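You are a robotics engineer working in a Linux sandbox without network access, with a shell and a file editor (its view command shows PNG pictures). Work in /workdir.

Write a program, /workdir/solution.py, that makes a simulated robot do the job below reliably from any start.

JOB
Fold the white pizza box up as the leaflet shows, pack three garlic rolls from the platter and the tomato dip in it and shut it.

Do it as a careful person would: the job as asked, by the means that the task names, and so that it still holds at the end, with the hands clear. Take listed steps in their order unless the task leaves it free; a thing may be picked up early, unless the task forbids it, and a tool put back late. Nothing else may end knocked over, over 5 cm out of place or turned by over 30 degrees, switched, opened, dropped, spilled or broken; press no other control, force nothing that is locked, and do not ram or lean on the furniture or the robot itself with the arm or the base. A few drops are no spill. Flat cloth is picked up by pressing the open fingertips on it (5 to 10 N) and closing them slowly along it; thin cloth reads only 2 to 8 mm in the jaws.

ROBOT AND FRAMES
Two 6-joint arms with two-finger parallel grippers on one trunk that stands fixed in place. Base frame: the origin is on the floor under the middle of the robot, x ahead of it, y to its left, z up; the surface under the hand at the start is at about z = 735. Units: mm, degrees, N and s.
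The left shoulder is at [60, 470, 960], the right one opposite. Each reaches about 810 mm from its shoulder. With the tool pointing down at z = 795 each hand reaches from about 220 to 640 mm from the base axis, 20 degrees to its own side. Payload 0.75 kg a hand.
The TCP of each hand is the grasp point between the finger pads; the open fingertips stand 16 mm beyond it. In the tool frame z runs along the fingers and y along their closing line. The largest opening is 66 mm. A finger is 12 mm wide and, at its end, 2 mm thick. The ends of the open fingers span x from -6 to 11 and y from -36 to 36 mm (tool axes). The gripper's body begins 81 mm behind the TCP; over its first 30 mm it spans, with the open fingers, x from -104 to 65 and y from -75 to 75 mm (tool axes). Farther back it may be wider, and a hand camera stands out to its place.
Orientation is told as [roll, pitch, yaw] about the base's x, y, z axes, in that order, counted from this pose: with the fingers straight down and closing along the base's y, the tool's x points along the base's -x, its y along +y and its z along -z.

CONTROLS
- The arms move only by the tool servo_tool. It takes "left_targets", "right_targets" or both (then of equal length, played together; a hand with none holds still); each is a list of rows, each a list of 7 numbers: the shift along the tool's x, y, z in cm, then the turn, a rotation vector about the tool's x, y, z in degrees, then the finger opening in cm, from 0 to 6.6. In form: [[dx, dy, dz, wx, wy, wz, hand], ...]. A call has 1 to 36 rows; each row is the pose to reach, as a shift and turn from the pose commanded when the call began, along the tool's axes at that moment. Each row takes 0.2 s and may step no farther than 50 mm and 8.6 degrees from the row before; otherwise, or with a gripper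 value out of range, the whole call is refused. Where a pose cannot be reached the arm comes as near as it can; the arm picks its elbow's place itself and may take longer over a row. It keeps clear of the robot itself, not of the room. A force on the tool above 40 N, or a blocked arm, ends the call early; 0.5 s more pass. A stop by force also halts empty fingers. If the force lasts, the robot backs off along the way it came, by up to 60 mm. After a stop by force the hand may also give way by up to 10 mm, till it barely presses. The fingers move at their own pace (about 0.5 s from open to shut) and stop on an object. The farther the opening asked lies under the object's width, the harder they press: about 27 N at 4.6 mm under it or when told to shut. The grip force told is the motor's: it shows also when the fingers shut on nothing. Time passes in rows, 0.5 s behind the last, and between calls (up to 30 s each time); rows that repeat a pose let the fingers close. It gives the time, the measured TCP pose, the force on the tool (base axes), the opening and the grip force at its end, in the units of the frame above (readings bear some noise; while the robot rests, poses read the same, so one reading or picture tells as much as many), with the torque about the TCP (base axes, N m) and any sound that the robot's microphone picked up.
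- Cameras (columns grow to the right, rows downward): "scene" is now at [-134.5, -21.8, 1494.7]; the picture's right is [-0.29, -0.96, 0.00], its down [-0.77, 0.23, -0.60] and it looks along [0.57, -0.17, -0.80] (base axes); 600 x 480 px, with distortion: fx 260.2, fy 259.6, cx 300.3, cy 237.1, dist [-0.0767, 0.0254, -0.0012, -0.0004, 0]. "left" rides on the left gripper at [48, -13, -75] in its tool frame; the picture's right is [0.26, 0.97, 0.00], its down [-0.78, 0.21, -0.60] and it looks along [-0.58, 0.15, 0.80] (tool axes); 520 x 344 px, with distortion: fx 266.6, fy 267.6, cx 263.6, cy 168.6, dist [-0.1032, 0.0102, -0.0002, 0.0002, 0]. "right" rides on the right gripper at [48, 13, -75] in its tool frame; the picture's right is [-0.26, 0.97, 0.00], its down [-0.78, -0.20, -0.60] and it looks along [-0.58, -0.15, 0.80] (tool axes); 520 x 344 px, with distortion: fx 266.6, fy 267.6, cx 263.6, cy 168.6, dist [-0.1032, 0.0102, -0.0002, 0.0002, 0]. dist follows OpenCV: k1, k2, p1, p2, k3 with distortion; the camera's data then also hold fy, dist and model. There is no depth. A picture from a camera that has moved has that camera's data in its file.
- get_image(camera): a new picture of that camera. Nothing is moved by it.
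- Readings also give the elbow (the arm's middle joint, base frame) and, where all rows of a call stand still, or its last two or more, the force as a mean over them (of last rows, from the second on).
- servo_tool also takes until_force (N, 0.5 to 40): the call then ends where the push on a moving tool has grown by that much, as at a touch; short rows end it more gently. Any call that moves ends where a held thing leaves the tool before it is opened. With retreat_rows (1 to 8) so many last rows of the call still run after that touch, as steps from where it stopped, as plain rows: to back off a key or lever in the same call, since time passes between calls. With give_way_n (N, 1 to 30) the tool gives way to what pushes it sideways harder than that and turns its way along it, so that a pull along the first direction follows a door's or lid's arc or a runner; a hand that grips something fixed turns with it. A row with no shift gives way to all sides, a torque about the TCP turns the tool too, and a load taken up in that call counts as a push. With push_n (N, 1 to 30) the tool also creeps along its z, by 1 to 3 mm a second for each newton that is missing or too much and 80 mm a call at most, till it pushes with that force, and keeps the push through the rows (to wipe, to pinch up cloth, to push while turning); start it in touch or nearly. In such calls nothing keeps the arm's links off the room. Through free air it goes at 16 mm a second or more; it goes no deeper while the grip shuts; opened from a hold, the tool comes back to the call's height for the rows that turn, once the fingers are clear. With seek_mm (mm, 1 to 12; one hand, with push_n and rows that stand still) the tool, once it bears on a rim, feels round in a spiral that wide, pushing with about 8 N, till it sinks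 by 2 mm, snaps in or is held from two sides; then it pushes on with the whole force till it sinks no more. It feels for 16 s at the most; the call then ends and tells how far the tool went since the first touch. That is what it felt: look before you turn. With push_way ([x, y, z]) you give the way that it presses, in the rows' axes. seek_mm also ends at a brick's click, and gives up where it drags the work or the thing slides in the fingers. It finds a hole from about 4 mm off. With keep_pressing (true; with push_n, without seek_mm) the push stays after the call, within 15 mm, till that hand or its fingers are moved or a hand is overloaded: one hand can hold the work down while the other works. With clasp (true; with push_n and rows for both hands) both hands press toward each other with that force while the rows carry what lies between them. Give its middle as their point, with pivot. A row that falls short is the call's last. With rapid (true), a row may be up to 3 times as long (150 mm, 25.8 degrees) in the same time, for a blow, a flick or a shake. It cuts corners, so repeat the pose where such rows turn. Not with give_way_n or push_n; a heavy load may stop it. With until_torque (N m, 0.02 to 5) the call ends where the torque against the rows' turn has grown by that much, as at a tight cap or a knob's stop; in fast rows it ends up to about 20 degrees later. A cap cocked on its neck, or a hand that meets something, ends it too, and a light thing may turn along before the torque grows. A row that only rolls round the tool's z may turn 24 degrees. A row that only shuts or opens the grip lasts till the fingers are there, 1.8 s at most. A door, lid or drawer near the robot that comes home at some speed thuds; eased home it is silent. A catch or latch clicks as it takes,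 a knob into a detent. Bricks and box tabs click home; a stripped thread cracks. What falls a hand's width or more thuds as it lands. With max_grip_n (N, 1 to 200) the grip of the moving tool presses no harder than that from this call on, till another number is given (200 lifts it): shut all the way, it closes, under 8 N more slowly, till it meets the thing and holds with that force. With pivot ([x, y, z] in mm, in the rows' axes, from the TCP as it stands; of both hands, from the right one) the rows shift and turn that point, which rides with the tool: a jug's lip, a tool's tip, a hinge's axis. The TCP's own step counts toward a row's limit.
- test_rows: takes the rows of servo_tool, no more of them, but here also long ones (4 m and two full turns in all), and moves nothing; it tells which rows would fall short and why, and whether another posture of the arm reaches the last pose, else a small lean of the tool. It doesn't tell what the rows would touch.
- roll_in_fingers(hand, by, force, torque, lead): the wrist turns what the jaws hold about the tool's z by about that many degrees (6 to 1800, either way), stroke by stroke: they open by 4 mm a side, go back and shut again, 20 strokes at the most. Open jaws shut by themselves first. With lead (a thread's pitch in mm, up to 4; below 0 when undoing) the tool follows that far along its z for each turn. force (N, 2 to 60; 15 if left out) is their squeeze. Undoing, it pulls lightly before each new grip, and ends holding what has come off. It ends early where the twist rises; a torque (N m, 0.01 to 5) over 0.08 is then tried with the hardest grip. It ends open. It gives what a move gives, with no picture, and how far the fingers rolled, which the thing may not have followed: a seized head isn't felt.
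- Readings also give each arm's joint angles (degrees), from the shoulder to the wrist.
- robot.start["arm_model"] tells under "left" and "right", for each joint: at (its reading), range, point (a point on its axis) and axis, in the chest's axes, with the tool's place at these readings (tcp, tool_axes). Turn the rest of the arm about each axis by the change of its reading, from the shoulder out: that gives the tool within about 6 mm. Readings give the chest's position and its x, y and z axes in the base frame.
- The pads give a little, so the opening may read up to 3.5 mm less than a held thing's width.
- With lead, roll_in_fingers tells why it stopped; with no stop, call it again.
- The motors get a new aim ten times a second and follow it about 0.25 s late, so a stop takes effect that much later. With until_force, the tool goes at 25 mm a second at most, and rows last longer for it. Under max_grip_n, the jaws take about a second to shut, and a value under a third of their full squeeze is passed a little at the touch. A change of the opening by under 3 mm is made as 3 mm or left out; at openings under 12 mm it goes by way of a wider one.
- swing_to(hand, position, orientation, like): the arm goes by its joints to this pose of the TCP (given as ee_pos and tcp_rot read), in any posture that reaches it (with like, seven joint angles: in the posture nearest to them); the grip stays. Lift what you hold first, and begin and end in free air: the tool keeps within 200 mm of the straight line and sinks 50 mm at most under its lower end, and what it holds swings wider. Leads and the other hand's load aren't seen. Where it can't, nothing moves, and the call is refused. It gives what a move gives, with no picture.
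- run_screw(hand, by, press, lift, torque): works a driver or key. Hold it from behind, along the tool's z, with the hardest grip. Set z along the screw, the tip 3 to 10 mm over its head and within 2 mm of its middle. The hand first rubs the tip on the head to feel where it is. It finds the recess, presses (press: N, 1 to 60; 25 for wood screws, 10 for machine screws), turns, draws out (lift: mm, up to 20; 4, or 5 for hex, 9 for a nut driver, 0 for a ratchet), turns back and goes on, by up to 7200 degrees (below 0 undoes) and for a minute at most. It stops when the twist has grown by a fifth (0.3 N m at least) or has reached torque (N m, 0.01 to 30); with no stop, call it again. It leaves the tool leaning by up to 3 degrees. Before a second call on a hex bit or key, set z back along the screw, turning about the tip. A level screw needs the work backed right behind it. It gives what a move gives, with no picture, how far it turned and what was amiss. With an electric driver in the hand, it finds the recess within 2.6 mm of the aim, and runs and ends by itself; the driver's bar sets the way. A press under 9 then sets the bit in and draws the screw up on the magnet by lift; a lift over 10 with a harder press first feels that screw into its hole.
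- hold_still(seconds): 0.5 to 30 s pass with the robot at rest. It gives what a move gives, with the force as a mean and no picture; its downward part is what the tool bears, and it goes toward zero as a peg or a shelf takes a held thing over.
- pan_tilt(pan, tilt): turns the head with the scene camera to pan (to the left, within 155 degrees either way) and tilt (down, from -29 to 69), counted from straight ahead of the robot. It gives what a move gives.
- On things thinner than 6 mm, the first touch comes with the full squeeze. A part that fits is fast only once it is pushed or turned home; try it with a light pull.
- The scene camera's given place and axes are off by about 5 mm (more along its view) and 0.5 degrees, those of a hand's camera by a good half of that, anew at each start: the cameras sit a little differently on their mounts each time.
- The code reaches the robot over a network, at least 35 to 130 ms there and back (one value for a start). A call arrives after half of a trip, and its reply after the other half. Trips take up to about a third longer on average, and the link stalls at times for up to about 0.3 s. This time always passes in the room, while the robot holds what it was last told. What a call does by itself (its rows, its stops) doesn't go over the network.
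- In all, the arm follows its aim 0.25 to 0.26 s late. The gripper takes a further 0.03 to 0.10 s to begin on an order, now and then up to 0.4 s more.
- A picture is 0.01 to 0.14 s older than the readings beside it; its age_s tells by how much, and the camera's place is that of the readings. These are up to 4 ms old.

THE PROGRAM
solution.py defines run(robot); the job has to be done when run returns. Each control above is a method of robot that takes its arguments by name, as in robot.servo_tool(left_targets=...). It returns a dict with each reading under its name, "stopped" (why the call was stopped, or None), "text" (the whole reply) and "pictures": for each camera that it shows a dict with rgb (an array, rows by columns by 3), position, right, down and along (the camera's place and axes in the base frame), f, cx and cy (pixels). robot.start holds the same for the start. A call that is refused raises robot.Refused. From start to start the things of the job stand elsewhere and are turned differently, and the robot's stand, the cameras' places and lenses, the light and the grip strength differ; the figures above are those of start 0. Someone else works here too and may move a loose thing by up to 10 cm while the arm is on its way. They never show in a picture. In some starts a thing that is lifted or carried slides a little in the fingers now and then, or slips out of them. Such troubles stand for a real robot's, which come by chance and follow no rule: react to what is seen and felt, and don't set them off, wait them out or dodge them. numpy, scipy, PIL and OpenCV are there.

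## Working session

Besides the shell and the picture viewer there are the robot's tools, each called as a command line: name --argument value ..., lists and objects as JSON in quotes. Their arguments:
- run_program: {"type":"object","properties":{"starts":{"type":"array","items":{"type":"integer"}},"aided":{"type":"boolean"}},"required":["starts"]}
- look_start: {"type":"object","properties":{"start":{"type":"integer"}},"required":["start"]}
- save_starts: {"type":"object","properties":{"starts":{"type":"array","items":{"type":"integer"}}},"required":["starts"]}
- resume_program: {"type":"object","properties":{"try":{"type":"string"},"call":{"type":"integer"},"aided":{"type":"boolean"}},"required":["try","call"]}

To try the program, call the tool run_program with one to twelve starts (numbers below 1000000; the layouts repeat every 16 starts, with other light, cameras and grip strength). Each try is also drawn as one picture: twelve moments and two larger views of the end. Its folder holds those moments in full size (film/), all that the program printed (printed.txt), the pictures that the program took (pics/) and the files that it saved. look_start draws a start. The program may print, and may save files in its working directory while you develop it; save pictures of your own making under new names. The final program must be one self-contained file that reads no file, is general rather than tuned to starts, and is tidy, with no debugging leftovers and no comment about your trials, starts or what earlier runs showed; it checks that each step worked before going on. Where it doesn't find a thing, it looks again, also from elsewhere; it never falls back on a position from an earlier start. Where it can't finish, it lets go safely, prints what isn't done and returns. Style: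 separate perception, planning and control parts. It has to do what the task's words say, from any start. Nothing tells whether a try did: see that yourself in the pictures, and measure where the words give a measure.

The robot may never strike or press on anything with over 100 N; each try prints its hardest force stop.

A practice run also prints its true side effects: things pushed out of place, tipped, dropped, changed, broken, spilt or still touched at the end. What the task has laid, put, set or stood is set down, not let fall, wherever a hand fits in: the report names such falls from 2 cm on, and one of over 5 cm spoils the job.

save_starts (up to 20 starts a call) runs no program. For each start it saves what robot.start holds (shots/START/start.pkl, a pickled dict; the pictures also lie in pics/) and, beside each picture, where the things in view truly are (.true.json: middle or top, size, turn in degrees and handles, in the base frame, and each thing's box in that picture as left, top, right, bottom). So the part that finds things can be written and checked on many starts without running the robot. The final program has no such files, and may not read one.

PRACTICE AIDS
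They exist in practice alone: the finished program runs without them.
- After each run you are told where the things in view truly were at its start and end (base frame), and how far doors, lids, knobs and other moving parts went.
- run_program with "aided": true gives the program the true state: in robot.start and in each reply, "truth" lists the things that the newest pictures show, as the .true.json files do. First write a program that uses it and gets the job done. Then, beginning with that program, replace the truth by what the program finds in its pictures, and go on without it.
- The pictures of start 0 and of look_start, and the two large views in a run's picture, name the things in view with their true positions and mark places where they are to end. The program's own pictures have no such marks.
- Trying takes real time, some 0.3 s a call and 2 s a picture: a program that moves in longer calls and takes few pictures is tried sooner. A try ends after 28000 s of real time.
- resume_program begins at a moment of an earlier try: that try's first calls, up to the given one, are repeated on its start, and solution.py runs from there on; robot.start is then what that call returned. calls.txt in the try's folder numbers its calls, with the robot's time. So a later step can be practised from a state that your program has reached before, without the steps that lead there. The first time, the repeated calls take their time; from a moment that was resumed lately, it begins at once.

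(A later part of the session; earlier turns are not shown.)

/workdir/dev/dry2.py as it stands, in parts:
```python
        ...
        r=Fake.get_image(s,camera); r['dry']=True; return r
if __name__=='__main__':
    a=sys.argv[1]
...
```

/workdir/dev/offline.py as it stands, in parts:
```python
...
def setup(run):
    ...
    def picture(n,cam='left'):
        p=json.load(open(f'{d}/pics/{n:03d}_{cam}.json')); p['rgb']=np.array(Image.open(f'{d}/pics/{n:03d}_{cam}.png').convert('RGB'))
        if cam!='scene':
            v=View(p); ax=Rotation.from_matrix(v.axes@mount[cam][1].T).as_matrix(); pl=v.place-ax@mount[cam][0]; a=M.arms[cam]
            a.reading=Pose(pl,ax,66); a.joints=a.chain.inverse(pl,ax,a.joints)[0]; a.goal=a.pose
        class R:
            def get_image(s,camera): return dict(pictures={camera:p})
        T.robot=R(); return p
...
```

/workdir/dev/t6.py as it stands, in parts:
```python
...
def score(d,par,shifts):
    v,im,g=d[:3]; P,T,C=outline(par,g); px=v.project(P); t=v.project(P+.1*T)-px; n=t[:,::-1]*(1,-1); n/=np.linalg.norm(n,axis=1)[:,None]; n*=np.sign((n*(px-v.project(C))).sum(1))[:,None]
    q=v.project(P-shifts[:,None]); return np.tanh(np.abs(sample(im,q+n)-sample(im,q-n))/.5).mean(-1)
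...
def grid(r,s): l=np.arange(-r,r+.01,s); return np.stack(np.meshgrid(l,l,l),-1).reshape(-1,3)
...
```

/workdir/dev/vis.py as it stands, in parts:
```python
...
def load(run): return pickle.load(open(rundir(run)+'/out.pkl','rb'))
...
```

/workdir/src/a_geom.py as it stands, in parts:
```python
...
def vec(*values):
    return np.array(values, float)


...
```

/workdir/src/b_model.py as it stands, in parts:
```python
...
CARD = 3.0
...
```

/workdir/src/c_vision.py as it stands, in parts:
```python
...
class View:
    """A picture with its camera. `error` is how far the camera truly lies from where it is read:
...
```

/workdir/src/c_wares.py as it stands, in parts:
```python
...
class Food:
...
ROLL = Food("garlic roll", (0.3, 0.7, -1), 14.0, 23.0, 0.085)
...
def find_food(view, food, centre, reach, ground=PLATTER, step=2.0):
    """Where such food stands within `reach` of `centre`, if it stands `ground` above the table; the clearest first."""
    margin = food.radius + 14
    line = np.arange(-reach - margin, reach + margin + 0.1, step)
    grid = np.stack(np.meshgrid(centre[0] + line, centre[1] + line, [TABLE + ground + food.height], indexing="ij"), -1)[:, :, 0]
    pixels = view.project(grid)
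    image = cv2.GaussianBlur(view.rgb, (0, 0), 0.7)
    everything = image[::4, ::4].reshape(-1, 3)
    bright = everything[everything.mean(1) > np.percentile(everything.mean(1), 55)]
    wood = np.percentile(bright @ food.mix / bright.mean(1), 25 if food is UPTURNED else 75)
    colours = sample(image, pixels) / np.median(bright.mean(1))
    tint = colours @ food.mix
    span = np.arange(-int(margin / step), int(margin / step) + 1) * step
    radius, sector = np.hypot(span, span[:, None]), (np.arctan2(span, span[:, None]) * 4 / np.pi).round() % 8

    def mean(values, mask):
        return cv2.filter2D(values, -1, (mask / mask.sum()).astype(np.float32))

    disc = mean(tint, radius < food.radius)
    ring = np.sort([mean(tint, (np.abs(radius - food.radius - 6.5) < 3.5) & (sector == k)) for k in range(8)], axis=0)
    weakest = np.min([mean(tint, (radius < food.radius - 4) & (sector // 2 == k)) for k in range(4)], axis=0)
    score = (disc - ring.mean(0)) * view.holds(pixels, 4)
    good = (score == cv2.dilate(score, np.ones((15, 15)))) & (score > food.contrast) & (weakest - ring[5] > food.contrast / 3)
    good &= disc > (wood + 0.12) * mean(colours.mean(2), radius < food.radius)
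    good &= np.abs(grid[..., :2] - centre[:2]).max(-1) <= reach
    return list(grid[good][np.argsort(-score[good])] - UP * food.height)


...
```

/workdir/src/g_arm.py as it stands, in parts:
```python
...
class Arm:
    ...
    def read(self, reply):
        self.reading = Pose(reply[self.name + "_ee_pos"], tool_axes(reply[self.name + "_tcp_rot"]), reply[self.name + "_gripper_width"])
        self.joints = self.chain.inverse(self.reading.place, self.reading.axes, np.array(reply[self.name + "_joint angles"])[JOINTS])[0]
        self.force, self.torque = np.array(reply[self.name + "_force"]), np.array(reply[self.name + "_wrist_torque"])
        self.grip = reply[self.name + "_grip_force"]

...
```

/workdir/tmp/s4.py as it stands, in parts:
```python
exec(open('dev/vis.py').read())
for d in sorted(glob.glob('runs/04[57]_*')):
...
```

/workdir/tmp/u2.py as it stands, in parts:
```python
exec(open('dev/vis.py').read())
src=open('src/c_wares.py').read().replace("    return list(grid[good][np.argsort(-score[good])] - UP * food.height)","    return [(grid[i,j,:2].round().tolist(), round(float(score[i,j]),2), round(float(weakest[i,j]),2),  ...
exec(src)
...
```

```bash
cd /workdir && cat > tmp/f1.py <<'EOF'
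exec(open('dev/vis.py').read())
import inspect
src=open('src/c_wares.py').read()
src=src.replace("    good &= np.abs(grid[..., :2] - centre[:2]).max(-1) <= reach\n","""    peaks=(score == cv2.dilate(score, np.ones((15, 15)))) & (score > food.contrast/2)&(np.abs(grid[..., :2] - centre[:2]).max(-1) <= reach)
    for i,j in zip(*np.nonzero(peaks)): print('   peak',grid[i,j,:2].round(),'score %.3f weak %.3f disc %.3f need %.3f (wood %.3f lum %.2f) good %s'%(score[i,j],(weakest-ring[5])[i,j],disc[i,j],((wood + 0.12) * mean(colours.mean(2), radius < food.radius))[i,j],wood,mean(colours.mean(2), radius < food.radius)[i,j],good[i,j]))
    good &= np.abs(grid[..., :2] - centre[:2]).max(-1) <= reach
""")
exec(src)
def pic(d,n,cam='scene'):
    p=json.load(open(f'{d}/pics/{n:03d}_{cam}.json')); p['rgb']=np.array(Image.open(f'{d}/pics/{n:03d}_{cam}.png').convert('RGB')); return View(p)
if __name__=='__main__':
  d='runs/059_start111'
  for n in (594,612,630,643):
    print(n); v=pic(d,n); find_food(v,ROLL,vec(422,-21,735),66,CARD); find_food(v,ROLL,vec(540,-263,735),150)
EOF
python3 tmp/f1.py
```

```text
594
   peak [395. -52.] score 0.219 weak 0.201 disc 0.264 need 0.236 (wood 0.211 lum 0.71) good True
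   peak [ 431. -268.] score 0.051 weak 0.040 disc 0.095 need 0.356 (wood 0.211 lum 1.08) good False
   peak [ 501. -262.] score 0.144 weak 0.129 disc 0.303 need 0.292 (wood 0.211 lum 0.88) good True
   peak [ 581. -260.] score 0.138 weak 0.126 disc 0.311 need 0.303 (wood 0.211 lum 0.91) good True
   peak [ 597. -182.] score 0.064 weak 0.020 disc 0.156 need 0.257 (wood 0.211 lum 0.78) good False
   peak [ 601. -114.] score 0.092 weak 0.021 disc 0.113 need 0.261 (wood 0.211 lum 0.79) good False
   peak [ 643. -156.] score 0.079 weak -0.024 disc 0.137 need 0.280 (wood 0.211 lum 0.85) good False
612
   peak [397. -52.] score 0.219 weak 0.203 disc 0.276 need 0.243 (wood 0.212 lum 0.73) good True
   peak [451.  10.] score 0.231 weak 0.218 disc 0.278 need 0.288 (wood 0.212 lum 0.87) good False
   peak [ 431. -270.] score 0.050 weak 0.039 disc 0.096 need 0.356 (wood 0.212 lum 1.07) good False
   peak [ 501. -262.] score 0.143 weak 0.128 disc 0.303 need 0.295 (wood 0.212 lum 0.89) good True
   peak [ 595. -180.] score 0.064 weak 0.017 disc 0.158 need 0.271 (wood 0.212 lum 0.82) good False
   peak [ 639. -154.] score 0.080 weak -0.021 disc 0.140 need 0.283 (wood 0.212 lum 0.85) good False
630
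   peak [395. -50.] score 0.216 weak 0.218 disc 0.275 need 0.237 (wood 0.212 lum 0.71) good True
   peak [447.  10.] score 0.159 weak 0.064 disc 0.277 need 0.290 (wood 0.212 lum 0.87) good False
   peak [479.  14.] score 0.204 weak 0.152 disc 0.307 need 0.311 (wood 0.212 lum 0.94) good False
   peak [ 433. -268.] score 0.051 weak 0.032 disc 0.100 need 0.353 (wood 0.212 lum 1.06) good False
   peak [ 589. -176.] score 0.064 weak -0.001 disc 0.160 need 0.285 (wood 0.212 lum 0.86) good False
   peak [ 635. -150.] score 0.079 weak -0.031 disc 0.134 need 0.284 (wood 0.212 lum 0.86) good False
643
   peak [397. -50.] score 0.215 weak 0.217 disc 0.275 need 0.241 (wood 0.211 lum 0.73) good True
   peak [447.  10.] score 0.159 weak 0.067 disc 0.277 need 0.290 (wood 0.211 lum 0.88) good False
   peak [479.  14.] score 0.204 weak 0.154 disc 0.306 need 0.310 (wood 0.211 lum 0.94) good False
   peak [ 433. -266.] score 0.052 weak 0.029 disc 0.099 need 0.348 (wood 0.211 lum 1.05) good False
   peak [ 591. -174.] score 0.062 weak -0.008 disc 0.162 need 0.289 (wood 0.211 lum 0.88) good False
   peak [ 635. -148.] score 0.078 weak -0.033 disc 0.134 need 0.284 (wood 0.211 lum 0.86) good False
```

```bash
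cd /workdir && ls && wc -l src/*.py solution.py
```

```text
dev
mk.sh
old
pics
runs
shots
solution.py
src
start0
tmp
    90 src/a_geom.py
   100 src/b_model.py
   353 src/c_vision.py
    70 src/c_wares.py
   128 src/e_track.py
   305 src/f_plan.py
   225 src/g_arm.py
   742 src/h_job.py
  1959 solution.py
  3972 total
```

```bash
cd /workdir && cat src/c_wares.py && cat tmp/f1.py
```

```text
# ----------------------------------------------------------------------------------------------
# Perception: the food
# ----------------------------------------------------------------------------------------------

PLATTER = 12.0


class Food:
    """A kind of round food: the mix of red, green and blue that sets it off, and the height and radius of what shows."""

    def __init__(self, name, mix, height, radius, contrast):
        self.name, self.mix, self.height, self.radius, self.contrast = name, np.float32(mix), height, radius, contrast


ROLL = Food("garlic roll", (0.3, 0.7, -1), 14.0, 23.0, 0.085)
DIP = Food("tomato dip", (1, -1.5, 0.5), 26.0, 18.0, 0.16)
UPTURNED = Food("tomato dip", (-0.6, 0, 1), 13.0, 22.0, 0.4)
LID_RADIUS = 19.0


def find_food(view, food, centre, reach, ground=PLATTER, step=2.0):
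    """Where such food stands within `reach` of `centre`, if it stands `ground` above the table; the clearest first."""
    margin = food.radius + 14
    line = np.arange(-reach - margin, reach + margin + 0.1, step)
    grid = np.stack(np.meshgrid(centre[0] + line, centre[1] + line, [TABLE + ground + food.height], indexing="ij"), -1)[:, :, 0]
    pixels = view.project(grid)
    image = cv2.GaussianBlur(view.rgb, (0, 0), 0.7)
    everything = image[::4, ::4].reshape(-1, 3)
    bright = everything[everything.mean(1) > np.percentile(everything.mean(1), 55)]
    wood = np.percentile(bright @ food.mix / bright.mean(1), 25 if food is UPTURNED else 75)
    colours = sample(image, pixels) / np.median(bright.mean(1))
    tint = colours @ food.mix
    span = np.arange(-int(margin / step), int(margin / step) + 1) * step
    radius, sector = np.hypot(span, span[:, None]), (np.arctan2(span, span[:, None]) * 4 / np.pi).round() % 8

    def mean(values, mask):
        return cv2.filter2D(values, -1, (mask / mask.sum()).astype(np.float32))

    disc = mean(tint, radius < food.radius)
    ring = np.sort([mean(tint, (np.abs(radius - food.radius - 6.5) < 3.5) & (sector == k)) for k in range(8)], axis=0)
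    weakest = np.min([mean(tint, (radius < food.radius - 4) & (sector // 2 == k)) for k in range(4)], axis=0)
    score = (disc - ring.mean(0)) * view.holds(pixels, 4)
    good = (score == cv2.dilate(score, np.ones((15, 15)))) & (score > food.contrast) & (weakest - ring[5] > food.contrast / 3)
    good &= disc > (wood + 0.12) * mean(colours.mean(2), radius < food.radius)
    good &= np.abs(grid[..., :2] - centre[:2]).max(-1) <= reach
    return list(grid[good][np.argsort(-score[good])] - UP * food.height)


def ground_under(view, place):
    """Whether a piece of food stands on the dark platter or on the table: the height of that."""
    angles = np.arange(0, 360, 10)
    circle = np.c_[(*cos_sin(angles), 0 * angles)]
    near, far = (sample(view.rgb, view.project(place + circle * radius)).sum(1) for radius in (37, 90))
    return PLATTER if np.percentile(near, 60) < 0.75 * np.percentile(far, 75) else 0.0


def find_lid(view, facing):
    """The middle of the dip's red lid, which faces that way, from its place and size in a picture; or None."""
    image = cv2.GaussianBlur(view.rgb, (0, 0), 0.7)
    red = (image @ DIP.mix > 0.45 * image.mean(2) + 8).astype(np.uint8)
    outline = max(cv2.findContours(red, cv2.RETR_EXTERNAL, cv2.CHAIN_APPROX_NONE)[0], key=len, default=[])
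    if len(outline) < 60:
        return None
    rays = view.rays(outline)
    rim = rays / -(rays @ facing)[:, None]
    middle = (rim.max(0) + rim.min(0)) / 2
    radii = np.linalg.norm(rim - middle, axis=1)
    return view.camera()[0] + middle * LID_RADIUS / radii.mean() if radii.std() < 0.08 * radii.mean() else None
exec(open('dev/vis.py').read())
import inspect
src=open('src/c_wares.py').read()
src=src.replace("    good &= np.abs(grid[..., :2] - centre[:2]).max(-1) <= reach\n","""    peaks=(score == cv2.dilate(score, np.ones((15, 15)))) & (score > food.contrast/2)&(np.abs(grid[..., :2] - centre[:2]).max(-1) <= reach)
    for i,j in zip(*np.nonzero(peaks)): print('   peak',grid[i,j,:2].round(),'score %.3f weak %.3f disc %.3f need %.3f (wood %.3f lum %.2f) good %s'%(score[i,j],(weakest-ring[5])[i,j],disc[i,j],((wood + 0.12) * mean(colours.mean(2), radius < food.radius))[i,j],wood,mean(colours.mean(2), radius < food.radius)[i,j],good[i,j]))
    good &= np.abs(grid[..., :2] - centre[:2]).max(-1) <= reach
""")
exec(src)
def pic(d,n,cam='scene'):
    p=json.load(open(f'{d}/pics/{n:03d}_{cam}.json')); p['rgb']=np.array(Image.open(f'{d}/pics/{n:03d}_{cam}.png').convert('RGB')); return View(p)
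if __name__=='__main__':
  d='runs/059_start111'
  for n in (594,612,630,643):
    print(n); v=pic(d,n); find_food(v,ROLL,vec(422,-21,735),66,CARD); find_food(v,ROLL,vec(540,-263,735),150)
```

```bash
cd /workdir && cat src/h_job.py | sed -n 1,400p
```

```text
# ----------------------------------------------------------------------------------------------
# Control: the hands' skills
# ----------------------------------------------------------------------------------------------

class Failed(Exception):
    """A step could not be done."""


class Hands:
    """What all steps share: moving, holding down, looking, and bringing the box to a bench."""

    def __init__(self, robot, start):
        self.motion = Motion(robot, start)
        self.left, self.right = (self.motion.arms[name] for name in HANDS)
        self.tracker = Tracker(robot, self.motion.arms)
        self.play, self.move, self.insist, self.settle = self.motion.play, self.motion.move, self.motion.insist, self.motion.settle

    @property
    def box(self):
        return self.tracker.box

    def note(self, *words, **more):
        pass

    def rise(self, arm, height, opening=None):
        pose = arm.goal
        eased = [pose.but(force=pose.force / 2), pose.but(force=(0, 0, 0))] * bool(pose.force.any())
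        self.insist(arm, [*eased, pose.but(UP * 8, force=(0, 0, 0)), pose.but(UP * height, opening, (0, 0, 0))], step=25)
        self.tracker.expect(None, 4 * len(eased), len(eased))

    def park(self, arm):
        self.insist(arm, [PARKED[arm.name]])

    def press_down(self, arm, pose, force, way=UP):
        """Hold the work down at `pose`, coming from above or from another `way`."""
        self.move(arm, [pose.but(way * 90), pose.but(way * 20)], max_grip_n=200)
        for attempt in range(3):
            if attempt:
                self.insist(arm, [pose.but(way * 20)], hold=1)
            arm.anchor()
            self.move(arm, [pose, pose.but(force=-UP * force / 2)], step=10, hold=1)
            self.move(arm, [arm.pose.but(opening=pose.opening, force=-UP * force)])
            if arm.force[2] > force / 2:
                break
        self.tracker.expect(None, 3, 1)
        self.note("hold", arm=arm)

    def inspect(self, arm, pose, creases=None, reach=0, otherwise=None):
        self.insist(arm, [pose], hold=1, swing=8)
        seen = self.tracker.look(arm.name, creases, reach, otherwise)
        self.note("inspect")
        return seen

    def locate(self, y=20.0, creases=None, heading=0.0, pitch=-15.0, otherwise=None, reach=27):
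        """Look down on the box with the left hand's camera; failing that from elsewhere, and after a search of the table."""
        for attempt, (turned, height) in enumerate(((0, 150), (-30, 190), (0, 170), (-45, 210))):
            box = self.box
            if attempt == 2:
                self.park(self.left)
                self.tracker.find()
                self.note("find")
                box = self.box
            pose = watching(box.world((0, y, 0)), box.yaw + heading + turned, height, pitch)
            if self.inspect(self.left, pose, creases, reach + 15 * attempt, otherwise):
                return
            self.tracker.expect(None, 10, 3)
        raise Failed("the box is not seen where and as it should be")

    def survey(self, start):
        """Find the blank, and learn each arm's errors from two views of it."""
        for name in HANDS:
            self.tracker.see_fingers(name, start["pictures"][name])
        self.tracker.expect(Box(*TRAY_BENCH[:2], 22))
        if not self.tracker.find(168, start["pictures"]["scene"]):
            self.play(**{name: [PARKED[name]] for name in HANDS})
            if not self.tracker.find(224):
                raise Failed("the blank was not found")
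        self.note("scene")
        for heading, height in ((-50, 190), (-5, 130)):
            if not self.inspect(self.left, watching(self.box.world((0, 70, 0)), self.box.yaw / 2 + heading, height), reach=64):
                self.tracker.expect(None, 10, 3)
                self.locate(70, heading=heading - self.box.yaw / 2)
        self.park(self.left)
        for heading, height in ((20, 170), (65, 110)):
            pose = watching(self.box.world((0, -220, 0)), heading, height, 5)
            if not self.inspect(self.right, pose, reach=72) and self.tracker.find():
                self.inspect(self.right, pose, reach=72)

    def slide(self, bench):
        """Slide the flat blank over the table, one hand pressed on its floor and one on its lid."""
        arms, goal = (self.left, self.right), Box(*bench)

        def hands(at, height=0.0):
            return on_floor(at, height), on_lid(at, height)

        def together(*stages, **options):
            return self.play(**{name: list(poses) for name, poses in zip(HANDS, zip(*stages))}, **options)

        def dragging(at):
            ways = [b.place - a.place for a, b in zip(hands(self.box), hands(goal))]
            return [pose.but(force=6 * way / max(np.linalg.norm(way), 10) - UP * 16) for pose, way in zip(hands(at), ways)]

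        for _ in range(5):
            if is_at(self.box, bench, 10):
                break
            together([pose.but(opening=WIDE) for pose in hands(self.box, 100)], hold=1)
            seen = [self.tracker.look(name, reach=36) for name in HANDS]
            self.note("over blank")
            if not any(seen):
                self.park(self.right)
                self.tracker.expect(None, 40, 10)
                self.locate(40, heading=-40)
                continue
            at = aim = self.box
            together(hands(at, 20))
            for arm in arms:
                arm.anchor()
            together(hands(at), [pose.but(force=-UP * 16) for pose in hands(at)], step=10, hold=1)
            spots = [at.local(arm.pose.tip()) for arm in arms]
            for _ in range(4):
                last, aim = aim, Box(aim.x + goal.x - at.x, aim.y + goal.y - at.y, aim.yaw + goal.yaw - at.yaw)
                count = max(a.steps_to(b, 7, 2.5) for a, b in zip(hands(last), hands(aim)))
                went = together(*(dragging(each) for each in [last, *between(last, aim, count)]), hold=1)
                at = box_under(spots, [arm.pose.tip() for arm in arms])
                self.note("dragged %.0f %.0f %.0f" % (at.x, at.y, at.yaw))
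                self.note("dragged", arm=self.right)
                if not went or is_at(at, bench, 6) or max(np.linalg.norm(arm.force) for arm in arms) > 34:
                    break
            stands = [arm.pose.but(opening=40) for arm in arms]
            together(stands, [pose.but(UP * 100) for pose in stands])
            self.tracker.expect(at, 12, 6)
            self.park(self.right)
            self.locate(40, heading=-40)
        self.park(self.right)
        if not is_at(self.box, bench, 30):
            raise Failed("the blank could not be slid within reach")

    def carry(self, bench):
        """Take the tray by its near side wall and draw it to a bench."""
        arm = self.left
        for _ in range(4):
            self.locate(-20, pitch=-10)
            box = self.box
            if is_at(box, bench, 16):
                return
            goal = Box(*bench, box.angles)
            self.move(arm, [astride_side(box, 46, 110), astride_side(box, 46, 50)], swing=8)
            self.settle(arm, astride_side(box, 46, 42), 2.0, 1)
            self.move(arm, [astride_side(box, opening) for opening in (46, 20, 0)], step=14, hold=3, max_grip_n=200)
            self.note("pinch")
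            way = [box, *between(box, goal, astride_side(box, 0).steps_to(astride_side(goal, 0), 16, 4))]
            if not self.move(arm, [astride_side(at, 0, 6) for at in way] + [astride_side(goal, 0, -2)], hold=1, carrying=True):
                goal = min(way, key=lambda at: np.linalg.norm(astride_side(at, 0).place - arm.pose.place))
            self.note("carried")
            self.insist(arm, [astride_side(goal, *row) for row in ((20, 0), (46, 0), (46, 50), (WIDE, 110))], step=20)
            self.tracker.expect(goal, 8, 3)
        raise Failed("the box could not be brought within reach")

    def let_go(self):
        for arm in (self.left, self.right):
            self.move(arm, [arm.goal.but(opening=WIDE, force=(0, 0, 0))], hold=2)
            self.rise(arm, max(TABLE + 200 - arm.goal.tip()[2], 10))


class Folder(Hands):
    """The folds. A crease springs back by a good third, so each is bent well past where it is to stay."""

    def stroke(self, name):
        """Bend a crease further with one hand: one fingertip holds the parent down, the other takes the free edge.
        Gives whether the edge stayed in the grip."""
        arm, angle = self.left, self.box.angles[name]
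        crease = Crease(self.box, name)
        reach = crease.length * cos_sin(angle)[0] + CARD / 2 * cos_sin(angle)[1]
        inset = 6.0 if name == "inner" else min(WIDE - reach - 5, 12)
        wide = min(WIDE, reach + inset + 9)
        level = -np.degrees(CARD / wide) if angle < 12 else 0.0
        low, closing = crease.length * cos_sin(angle)[1] + 12, angle > 24 and "wing" not in name
        self.move(arm, [crease.pose(inset, level, wide, low + 4)], step=15)
        self.settle(arm, crease.pose(inset, level, wide, low), 2.0, 1)
        arm.anchor()
        press = 23.0
        self.move(arm, [crease.pose(inset, level, wide, height, -UP * force)
                        for height, force in ((16, 0), (6, 0), (0, 0), (0, 7), (0, press))], step=8, hold=1)
        self.note("down", crease, inset)
        crease.stand_at(arm.pose.tip(crease.inner), inset)

        def hold(lean, opening, squeeze=0.0, pull=2.0, share=1.0):
            force = -UP * press * share - crease.out * pull
            least = crease.upright_at(inset, lean) - 2 if closing and squeeze else 0
            return crease.pose(inset, lean, opening, 0, force).but(opening=max(opening - squeeze, least))

        def pressing(poses, **options):
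            nonlocal press
            went = self.move(arm, poses, **options)
            press = float(np.clip(press + 0.7 * (27 - np.linalg.norm(arm.force)), 14, 32)) if went else 20.0
            return went

        def lift(leans, swing):
            for lean in leans:
                went = pressing([hold(lean, arm.reading.opening, 14)], swing=swing)
                self.note("lean %d p%d" % (lean, press), crease, inset)
                if not went or arm.grip < 3.5:
                    break
            return lean

        pressing([hold(level, reach + inset, 14, 0)], hold=4, max_grip_n=9 if angle < 3 else 13)
        self.note("squeeze", crease, inset)
        if name == "inner":
            pressing([hold(level + 2, arm.reading.opening, 14)], swing=1, hold=1, max_grip_n=12)
            lean = lift(np.linspace(0, 36 - angle, 4)[1:], 1.8)
        elif angle < 3:
            pressing([hold(level + 2, arm.reading.opening, 14)], swing=1, hold=1, max_grip_n=15)
            lean = lift((12, 20, 28), 1.5)
        else:
            lean = lift((18, 36, 52), 3)
        held, reached, shut = arm.grip >= 3.5, angle + lean + 3, crease.upright_at(inset, lean)
        if closing and not self.motion.stopped and arm.reading.opening > shut + 3:
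            pressing([hold(lean, opening) for opening in np.linspace(arm.reading.opening, shut, 8)[1:]], hold=2)
            self.note("close", crease, inset)
            reached = 97 if arm.reading.opening < shut + 6 else reached
        easing = zip(np.linspace(arm.reading.opening, WIDE, 7), np.linspace(0.8, 0.4, 7))
        self.insist(arm, [hold(lean, opening, pull=0, share=share) for opening, share in easing], step=20)
        self.insist(arm, [hold(0, WIDE, pull=0, share=0.3), crease.pose(inset, 0, WIDE, 25), crease.pose(inset, 0, WIDE, 70)], step=20)
        self.tracker.expect(self.box.but({name: max(angle, set_after(reached))}), 8, 2)
        return held

    def keep_near(self, within):
        """Strokes make the box creep: bring it back to its bench where it has strayed."""
        locked = self.box.angles["front"] > 80
        if not is_at(self.box, LID_BENCH if locked else TRAY_BENCH, within):
            self.rise(self.left, 50)
            self.carry(LID_BENCH) if locked else self.slide(TRAY_BENCH)

    def ease_up(self, name, goal):
        """Work a flat panel up, stroke by stroke, till it stays at `goal` or more."""
        held = True
        for _ in range(8):
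            if self.box.angles[name] >= max(goal, 0 if held else 11):
                self.rise(self.left, 40)
                return
            self.keep_near(40)
            crease = Crease(self.box, name)
            if np.linalg.norm(self.left.goal.tip() - crease.pose(6, 0, WIDE, 70).tip()) > 25:
                self.move(self.left, [crease.pose(6, 0, WIDE, 110), crease.pose(6, 0, WIDE, 60)], hold=1, swing=8)
                self.tracker.look("left")
                self.note("hover " + name)
            held = self.stroke(name)
            seen = self.tracker.look("left", {name: 12}, 20)
            self.note("set")
            if not seen:
                self.rise(self.left, 50)
                self.locate(0.7 * PANELS[name].hinge[1], {name: 15}, -50, -5)
        raise Failed(f"the {name} would not bend")

    def press_over(self, name):
        """Push a side wall or a wing that has been eased up right over, so that it springs back to upright."""
        arm, box = self.left, self.box
        start, side = box.angles[name], "side" in name
        first = outside_of(box, name, start, gap=14 if side else 11)
        self.insist(arm, [arm.goal.but(UP * max(TABLE + 115 - arm.goal.tip()[2], 0)), first.but(UP * (TABLE + 115 - first.tip()[2])),
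                          first.but(UP * 25)], swing=8, hold=1)
        self.settle(arm, first, 2.0, 1)
        if np.linalg.norm(first.tip() - arm.pose.tip()) > 14:
            self.rise(arm, 60)
            return
        self.move(arm, [outside_of(box, name, angle, 5) for angle in np.linspace(start, 140, 15)], step=8, swing=4)
        self.note("push")
        stages = ((152, 15), (161, 21), (164, 24)) if side else ((152, 6), (161, 8), (165, 10), (168, 10), (171, 11))
        for angle, force in stages:
            self.move(arm, [outside_of(box, name, angle, force)], step=6, hold=1)
            self.note("press")
            if np.linalg.norm(arm.force) > (28 if side else 12):
                break
        self.move(arm, [arm.goal] * (1 if side else 8))
        back = [outside_of(box, name, angle, force * (1.0 if side else 0.4))
                for angle, force in ((154, 12), (145, 6), (130, 3), (115, 2), (100, 1), (88, 0))]
        clear = outside_of(box, name, 88, gap=6)
        self.insist(arm, [*back, clear, clear.but(UP * 70)], step=12)
        ears = {ear: -42 for ear, panel in PANELS.items() if panel.parent == name}
        self.tracker.expect(box.but({name: 89 if side else 98, **ears}), 4, 1.5)

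    def stand_up(self, names, eased, upright, hold_at, view):
        """Fold two side walls or two wings upright."""
        ears = {ear: 12 for ear, panel in PANELS.items() if panel.parent in names}
        for attempt in range(4):
            for name in names:
                if self.box.angles[name] < eased - 4:
                    self.ease_up(name, eased)
            todo = [name for name in names[::-1] if self.box.angles[name] < upright]
            if not todo:
                return
            self.keep_near(20 if attempt else 32)
            self.locate(hold_at / 2, None, *view)
            self.press_down(self.right, from_behind(self.box, hold_at), 25)
            self.tracker.look("left")
            for name in todo:
                self.press_over(name)
            self.rise(self.right, 110)
            self.park(self.right)
            self.locate(PANELS[names[0]].hinge[1], {**{name: 25 for name in todo}, **ears}, view[0] / 2, -27)
        if min(self.box.angles[name] for name in names) < 80:
            raise Failed(f"the {names[0]} and the {names[1]} would not stay up")

    def fold_sides(self):
        self.stand_up(SIDES, 37, 87, -50, (-50, -5))

    def fold_wings_and_flap(self):
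        self.stand_up(("near wing", "far wing"), 27, 88, -308, (-70, 10))
        self.ease_up("flap", 44)

    def turn_ear(self, name):
        """Take an ear between the fingers and turn it well past square. On the way back, push its side wall upright."""
        arm, box = self.left, self.box
        side, start = PANELS[name].parent, box.angles[name]
        stand = box.angles[side] - 4

        def at(*values, **more):
            return astride_ear(box, name, *values, **more)

        self.move(arm, [at(start, 46, 90, stand), at(start, 46, 45, stand)], swing=8)
        self.settle(arm, at(start, 46, 38, stand), 2.0, 1)
        self.move(arm, [at(start, 46, 0, stand), at(start, 25), at(start, 4)], step=12, hold=2, max_grip_n=200)
        self.note("fork")
        if start < 78:
            self.move(arm, [at(angle, 4, lead=angle / 20) for angle in np.linspace(start, 166, 29)[1:]], swing=8.2, hold=6)
            self.note("ear")
            self.move(arm, [at(angle, 4, lead=(angle - 90) / 9) for angle in np.linspace(159, 90, 11)], swing=8.2)
        self.move(arm, [at(90, 0)] * 3 + [at(90, 0, stand=angle) for angle in (89, 93, 96, 96)], swing=8.2)
        self.note("square")
        self.insist(arm, [at(90, 26, stand=94)] * 2 + [at(88, 26, 50, 90), at(88, WIDE, 70)], swing=8.2)
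        self.tracker.expect(box.but({name: 86, side: 89}), 4, 2)

    def fold_ears(self):
        """The inner wall is eased first: once the ears are in, the hand has no room to start it."""
        self.ease_up("inner", 7)
        self.press_down(self.right, on_lid(self.box, y=-266), 24)
        self.locate(pitch=-25)
        for name in ("far back ear", "near back ear", "near front ear", "far front ear"):
            for _ in range(4):
                self.turn_ear(name)
                self.locate(PANELS[name].hinge[1] / 2, {name: 45, PANELS[name].parent: 4}, pitch=-25)
                if self.box.angles[name] >= 78:
                    break
            if self.box.angles[name] < 70:
                raise Failed(f"the {name} would not stay in")
        self.rise(self.right, 90)

    def set_side(self, name, angle):
        """Close the fingers loosely on a side wall's top edge: within a few degrees, a crease stays where it is left."""
        arm, box = self.left, self.box
        self.move(arm, [astride_rim(box, name, angle, 30, height) for height in (70, 22)], swing=8)
        self.settle(arm, astride_rim(box, name, angle, 30), 0.8)
        self.insist(arm, [arm.goal.but(opening=4)], hold=5, max_grip_n=200)
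        self.note("rim")
        self.insist(arm, [arm.goal.but(opening=30)] * 4 + [arm.goal.but(UP * 30, 30), arm.goal.but(UP * 70, WIDE)], step=20)
        self.tracker.expect(box.but({name: SQUARE}), 2, 1)

    def square_sides(self):
        self.locate(39, dict.fromkeys(SIDES, 4), pitch=-25)
        askew = [name for name in SIDES if not is_square(self.box, name)]
        if not askew:
            return
        self.press_down(self.right, on_lid(self.box, y=-266), 24)
        self.tracker.look("left")
        for name in askew:
            aim = SQUARE
            for _ in range(5):
                self.set_side(name, aim)
                self.locate(39, {name: 4}, pitch=-25)
                if is_square(self.box, name):
                    break
                aim = np.clip(aim + 0.8 * (SQUARE - self.box.angles[name]), 80, 98)
        self.rise(self.right, 90)

    def hold_floor(self):
        """Press the floor down through the gap between the back ears. The fingers go in along their length, since
        they tilt a side wall or the whole tray if they come to bear on an ear."""
        arm = self.right
        for attempt in range(5):
            self.square_sides()
            self.locate(110, {"inner": 6}, -20, -20)
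            self.inspect(arm, between_ears(self.box, 108).but(opening=WIDE))
            pose, above = between_ears(self.box), between_ears(self.box, 72)
            self.move(arm, [above], hold=1, max_grip_n=200)
            self.settle(arm, above, 1.2, 2)
            self.press_down(arm, pose, 26, (above.place - pose.place) / 90)
            flat = self.tracker.look("left") and self.box.local(arm.pose.tip())[2] < 15
            self.note("held")
            if flat and (attempt > 1 or all(is_square(self.box, name, 2.9) for name in SIDES)):
                return
            self.rise(arm, 90)
        raise Failed("the tray would not lie flat under the hand")

    def scoop_front(self):
        arm = self.left
        entry, over, back = scoop_path(self.box)
        self.move(arm, [entry[0].but(UP * 70), entry[0].but(UP * 12)])
        self.settle(arm, entry[0], 1.5, 2)
```

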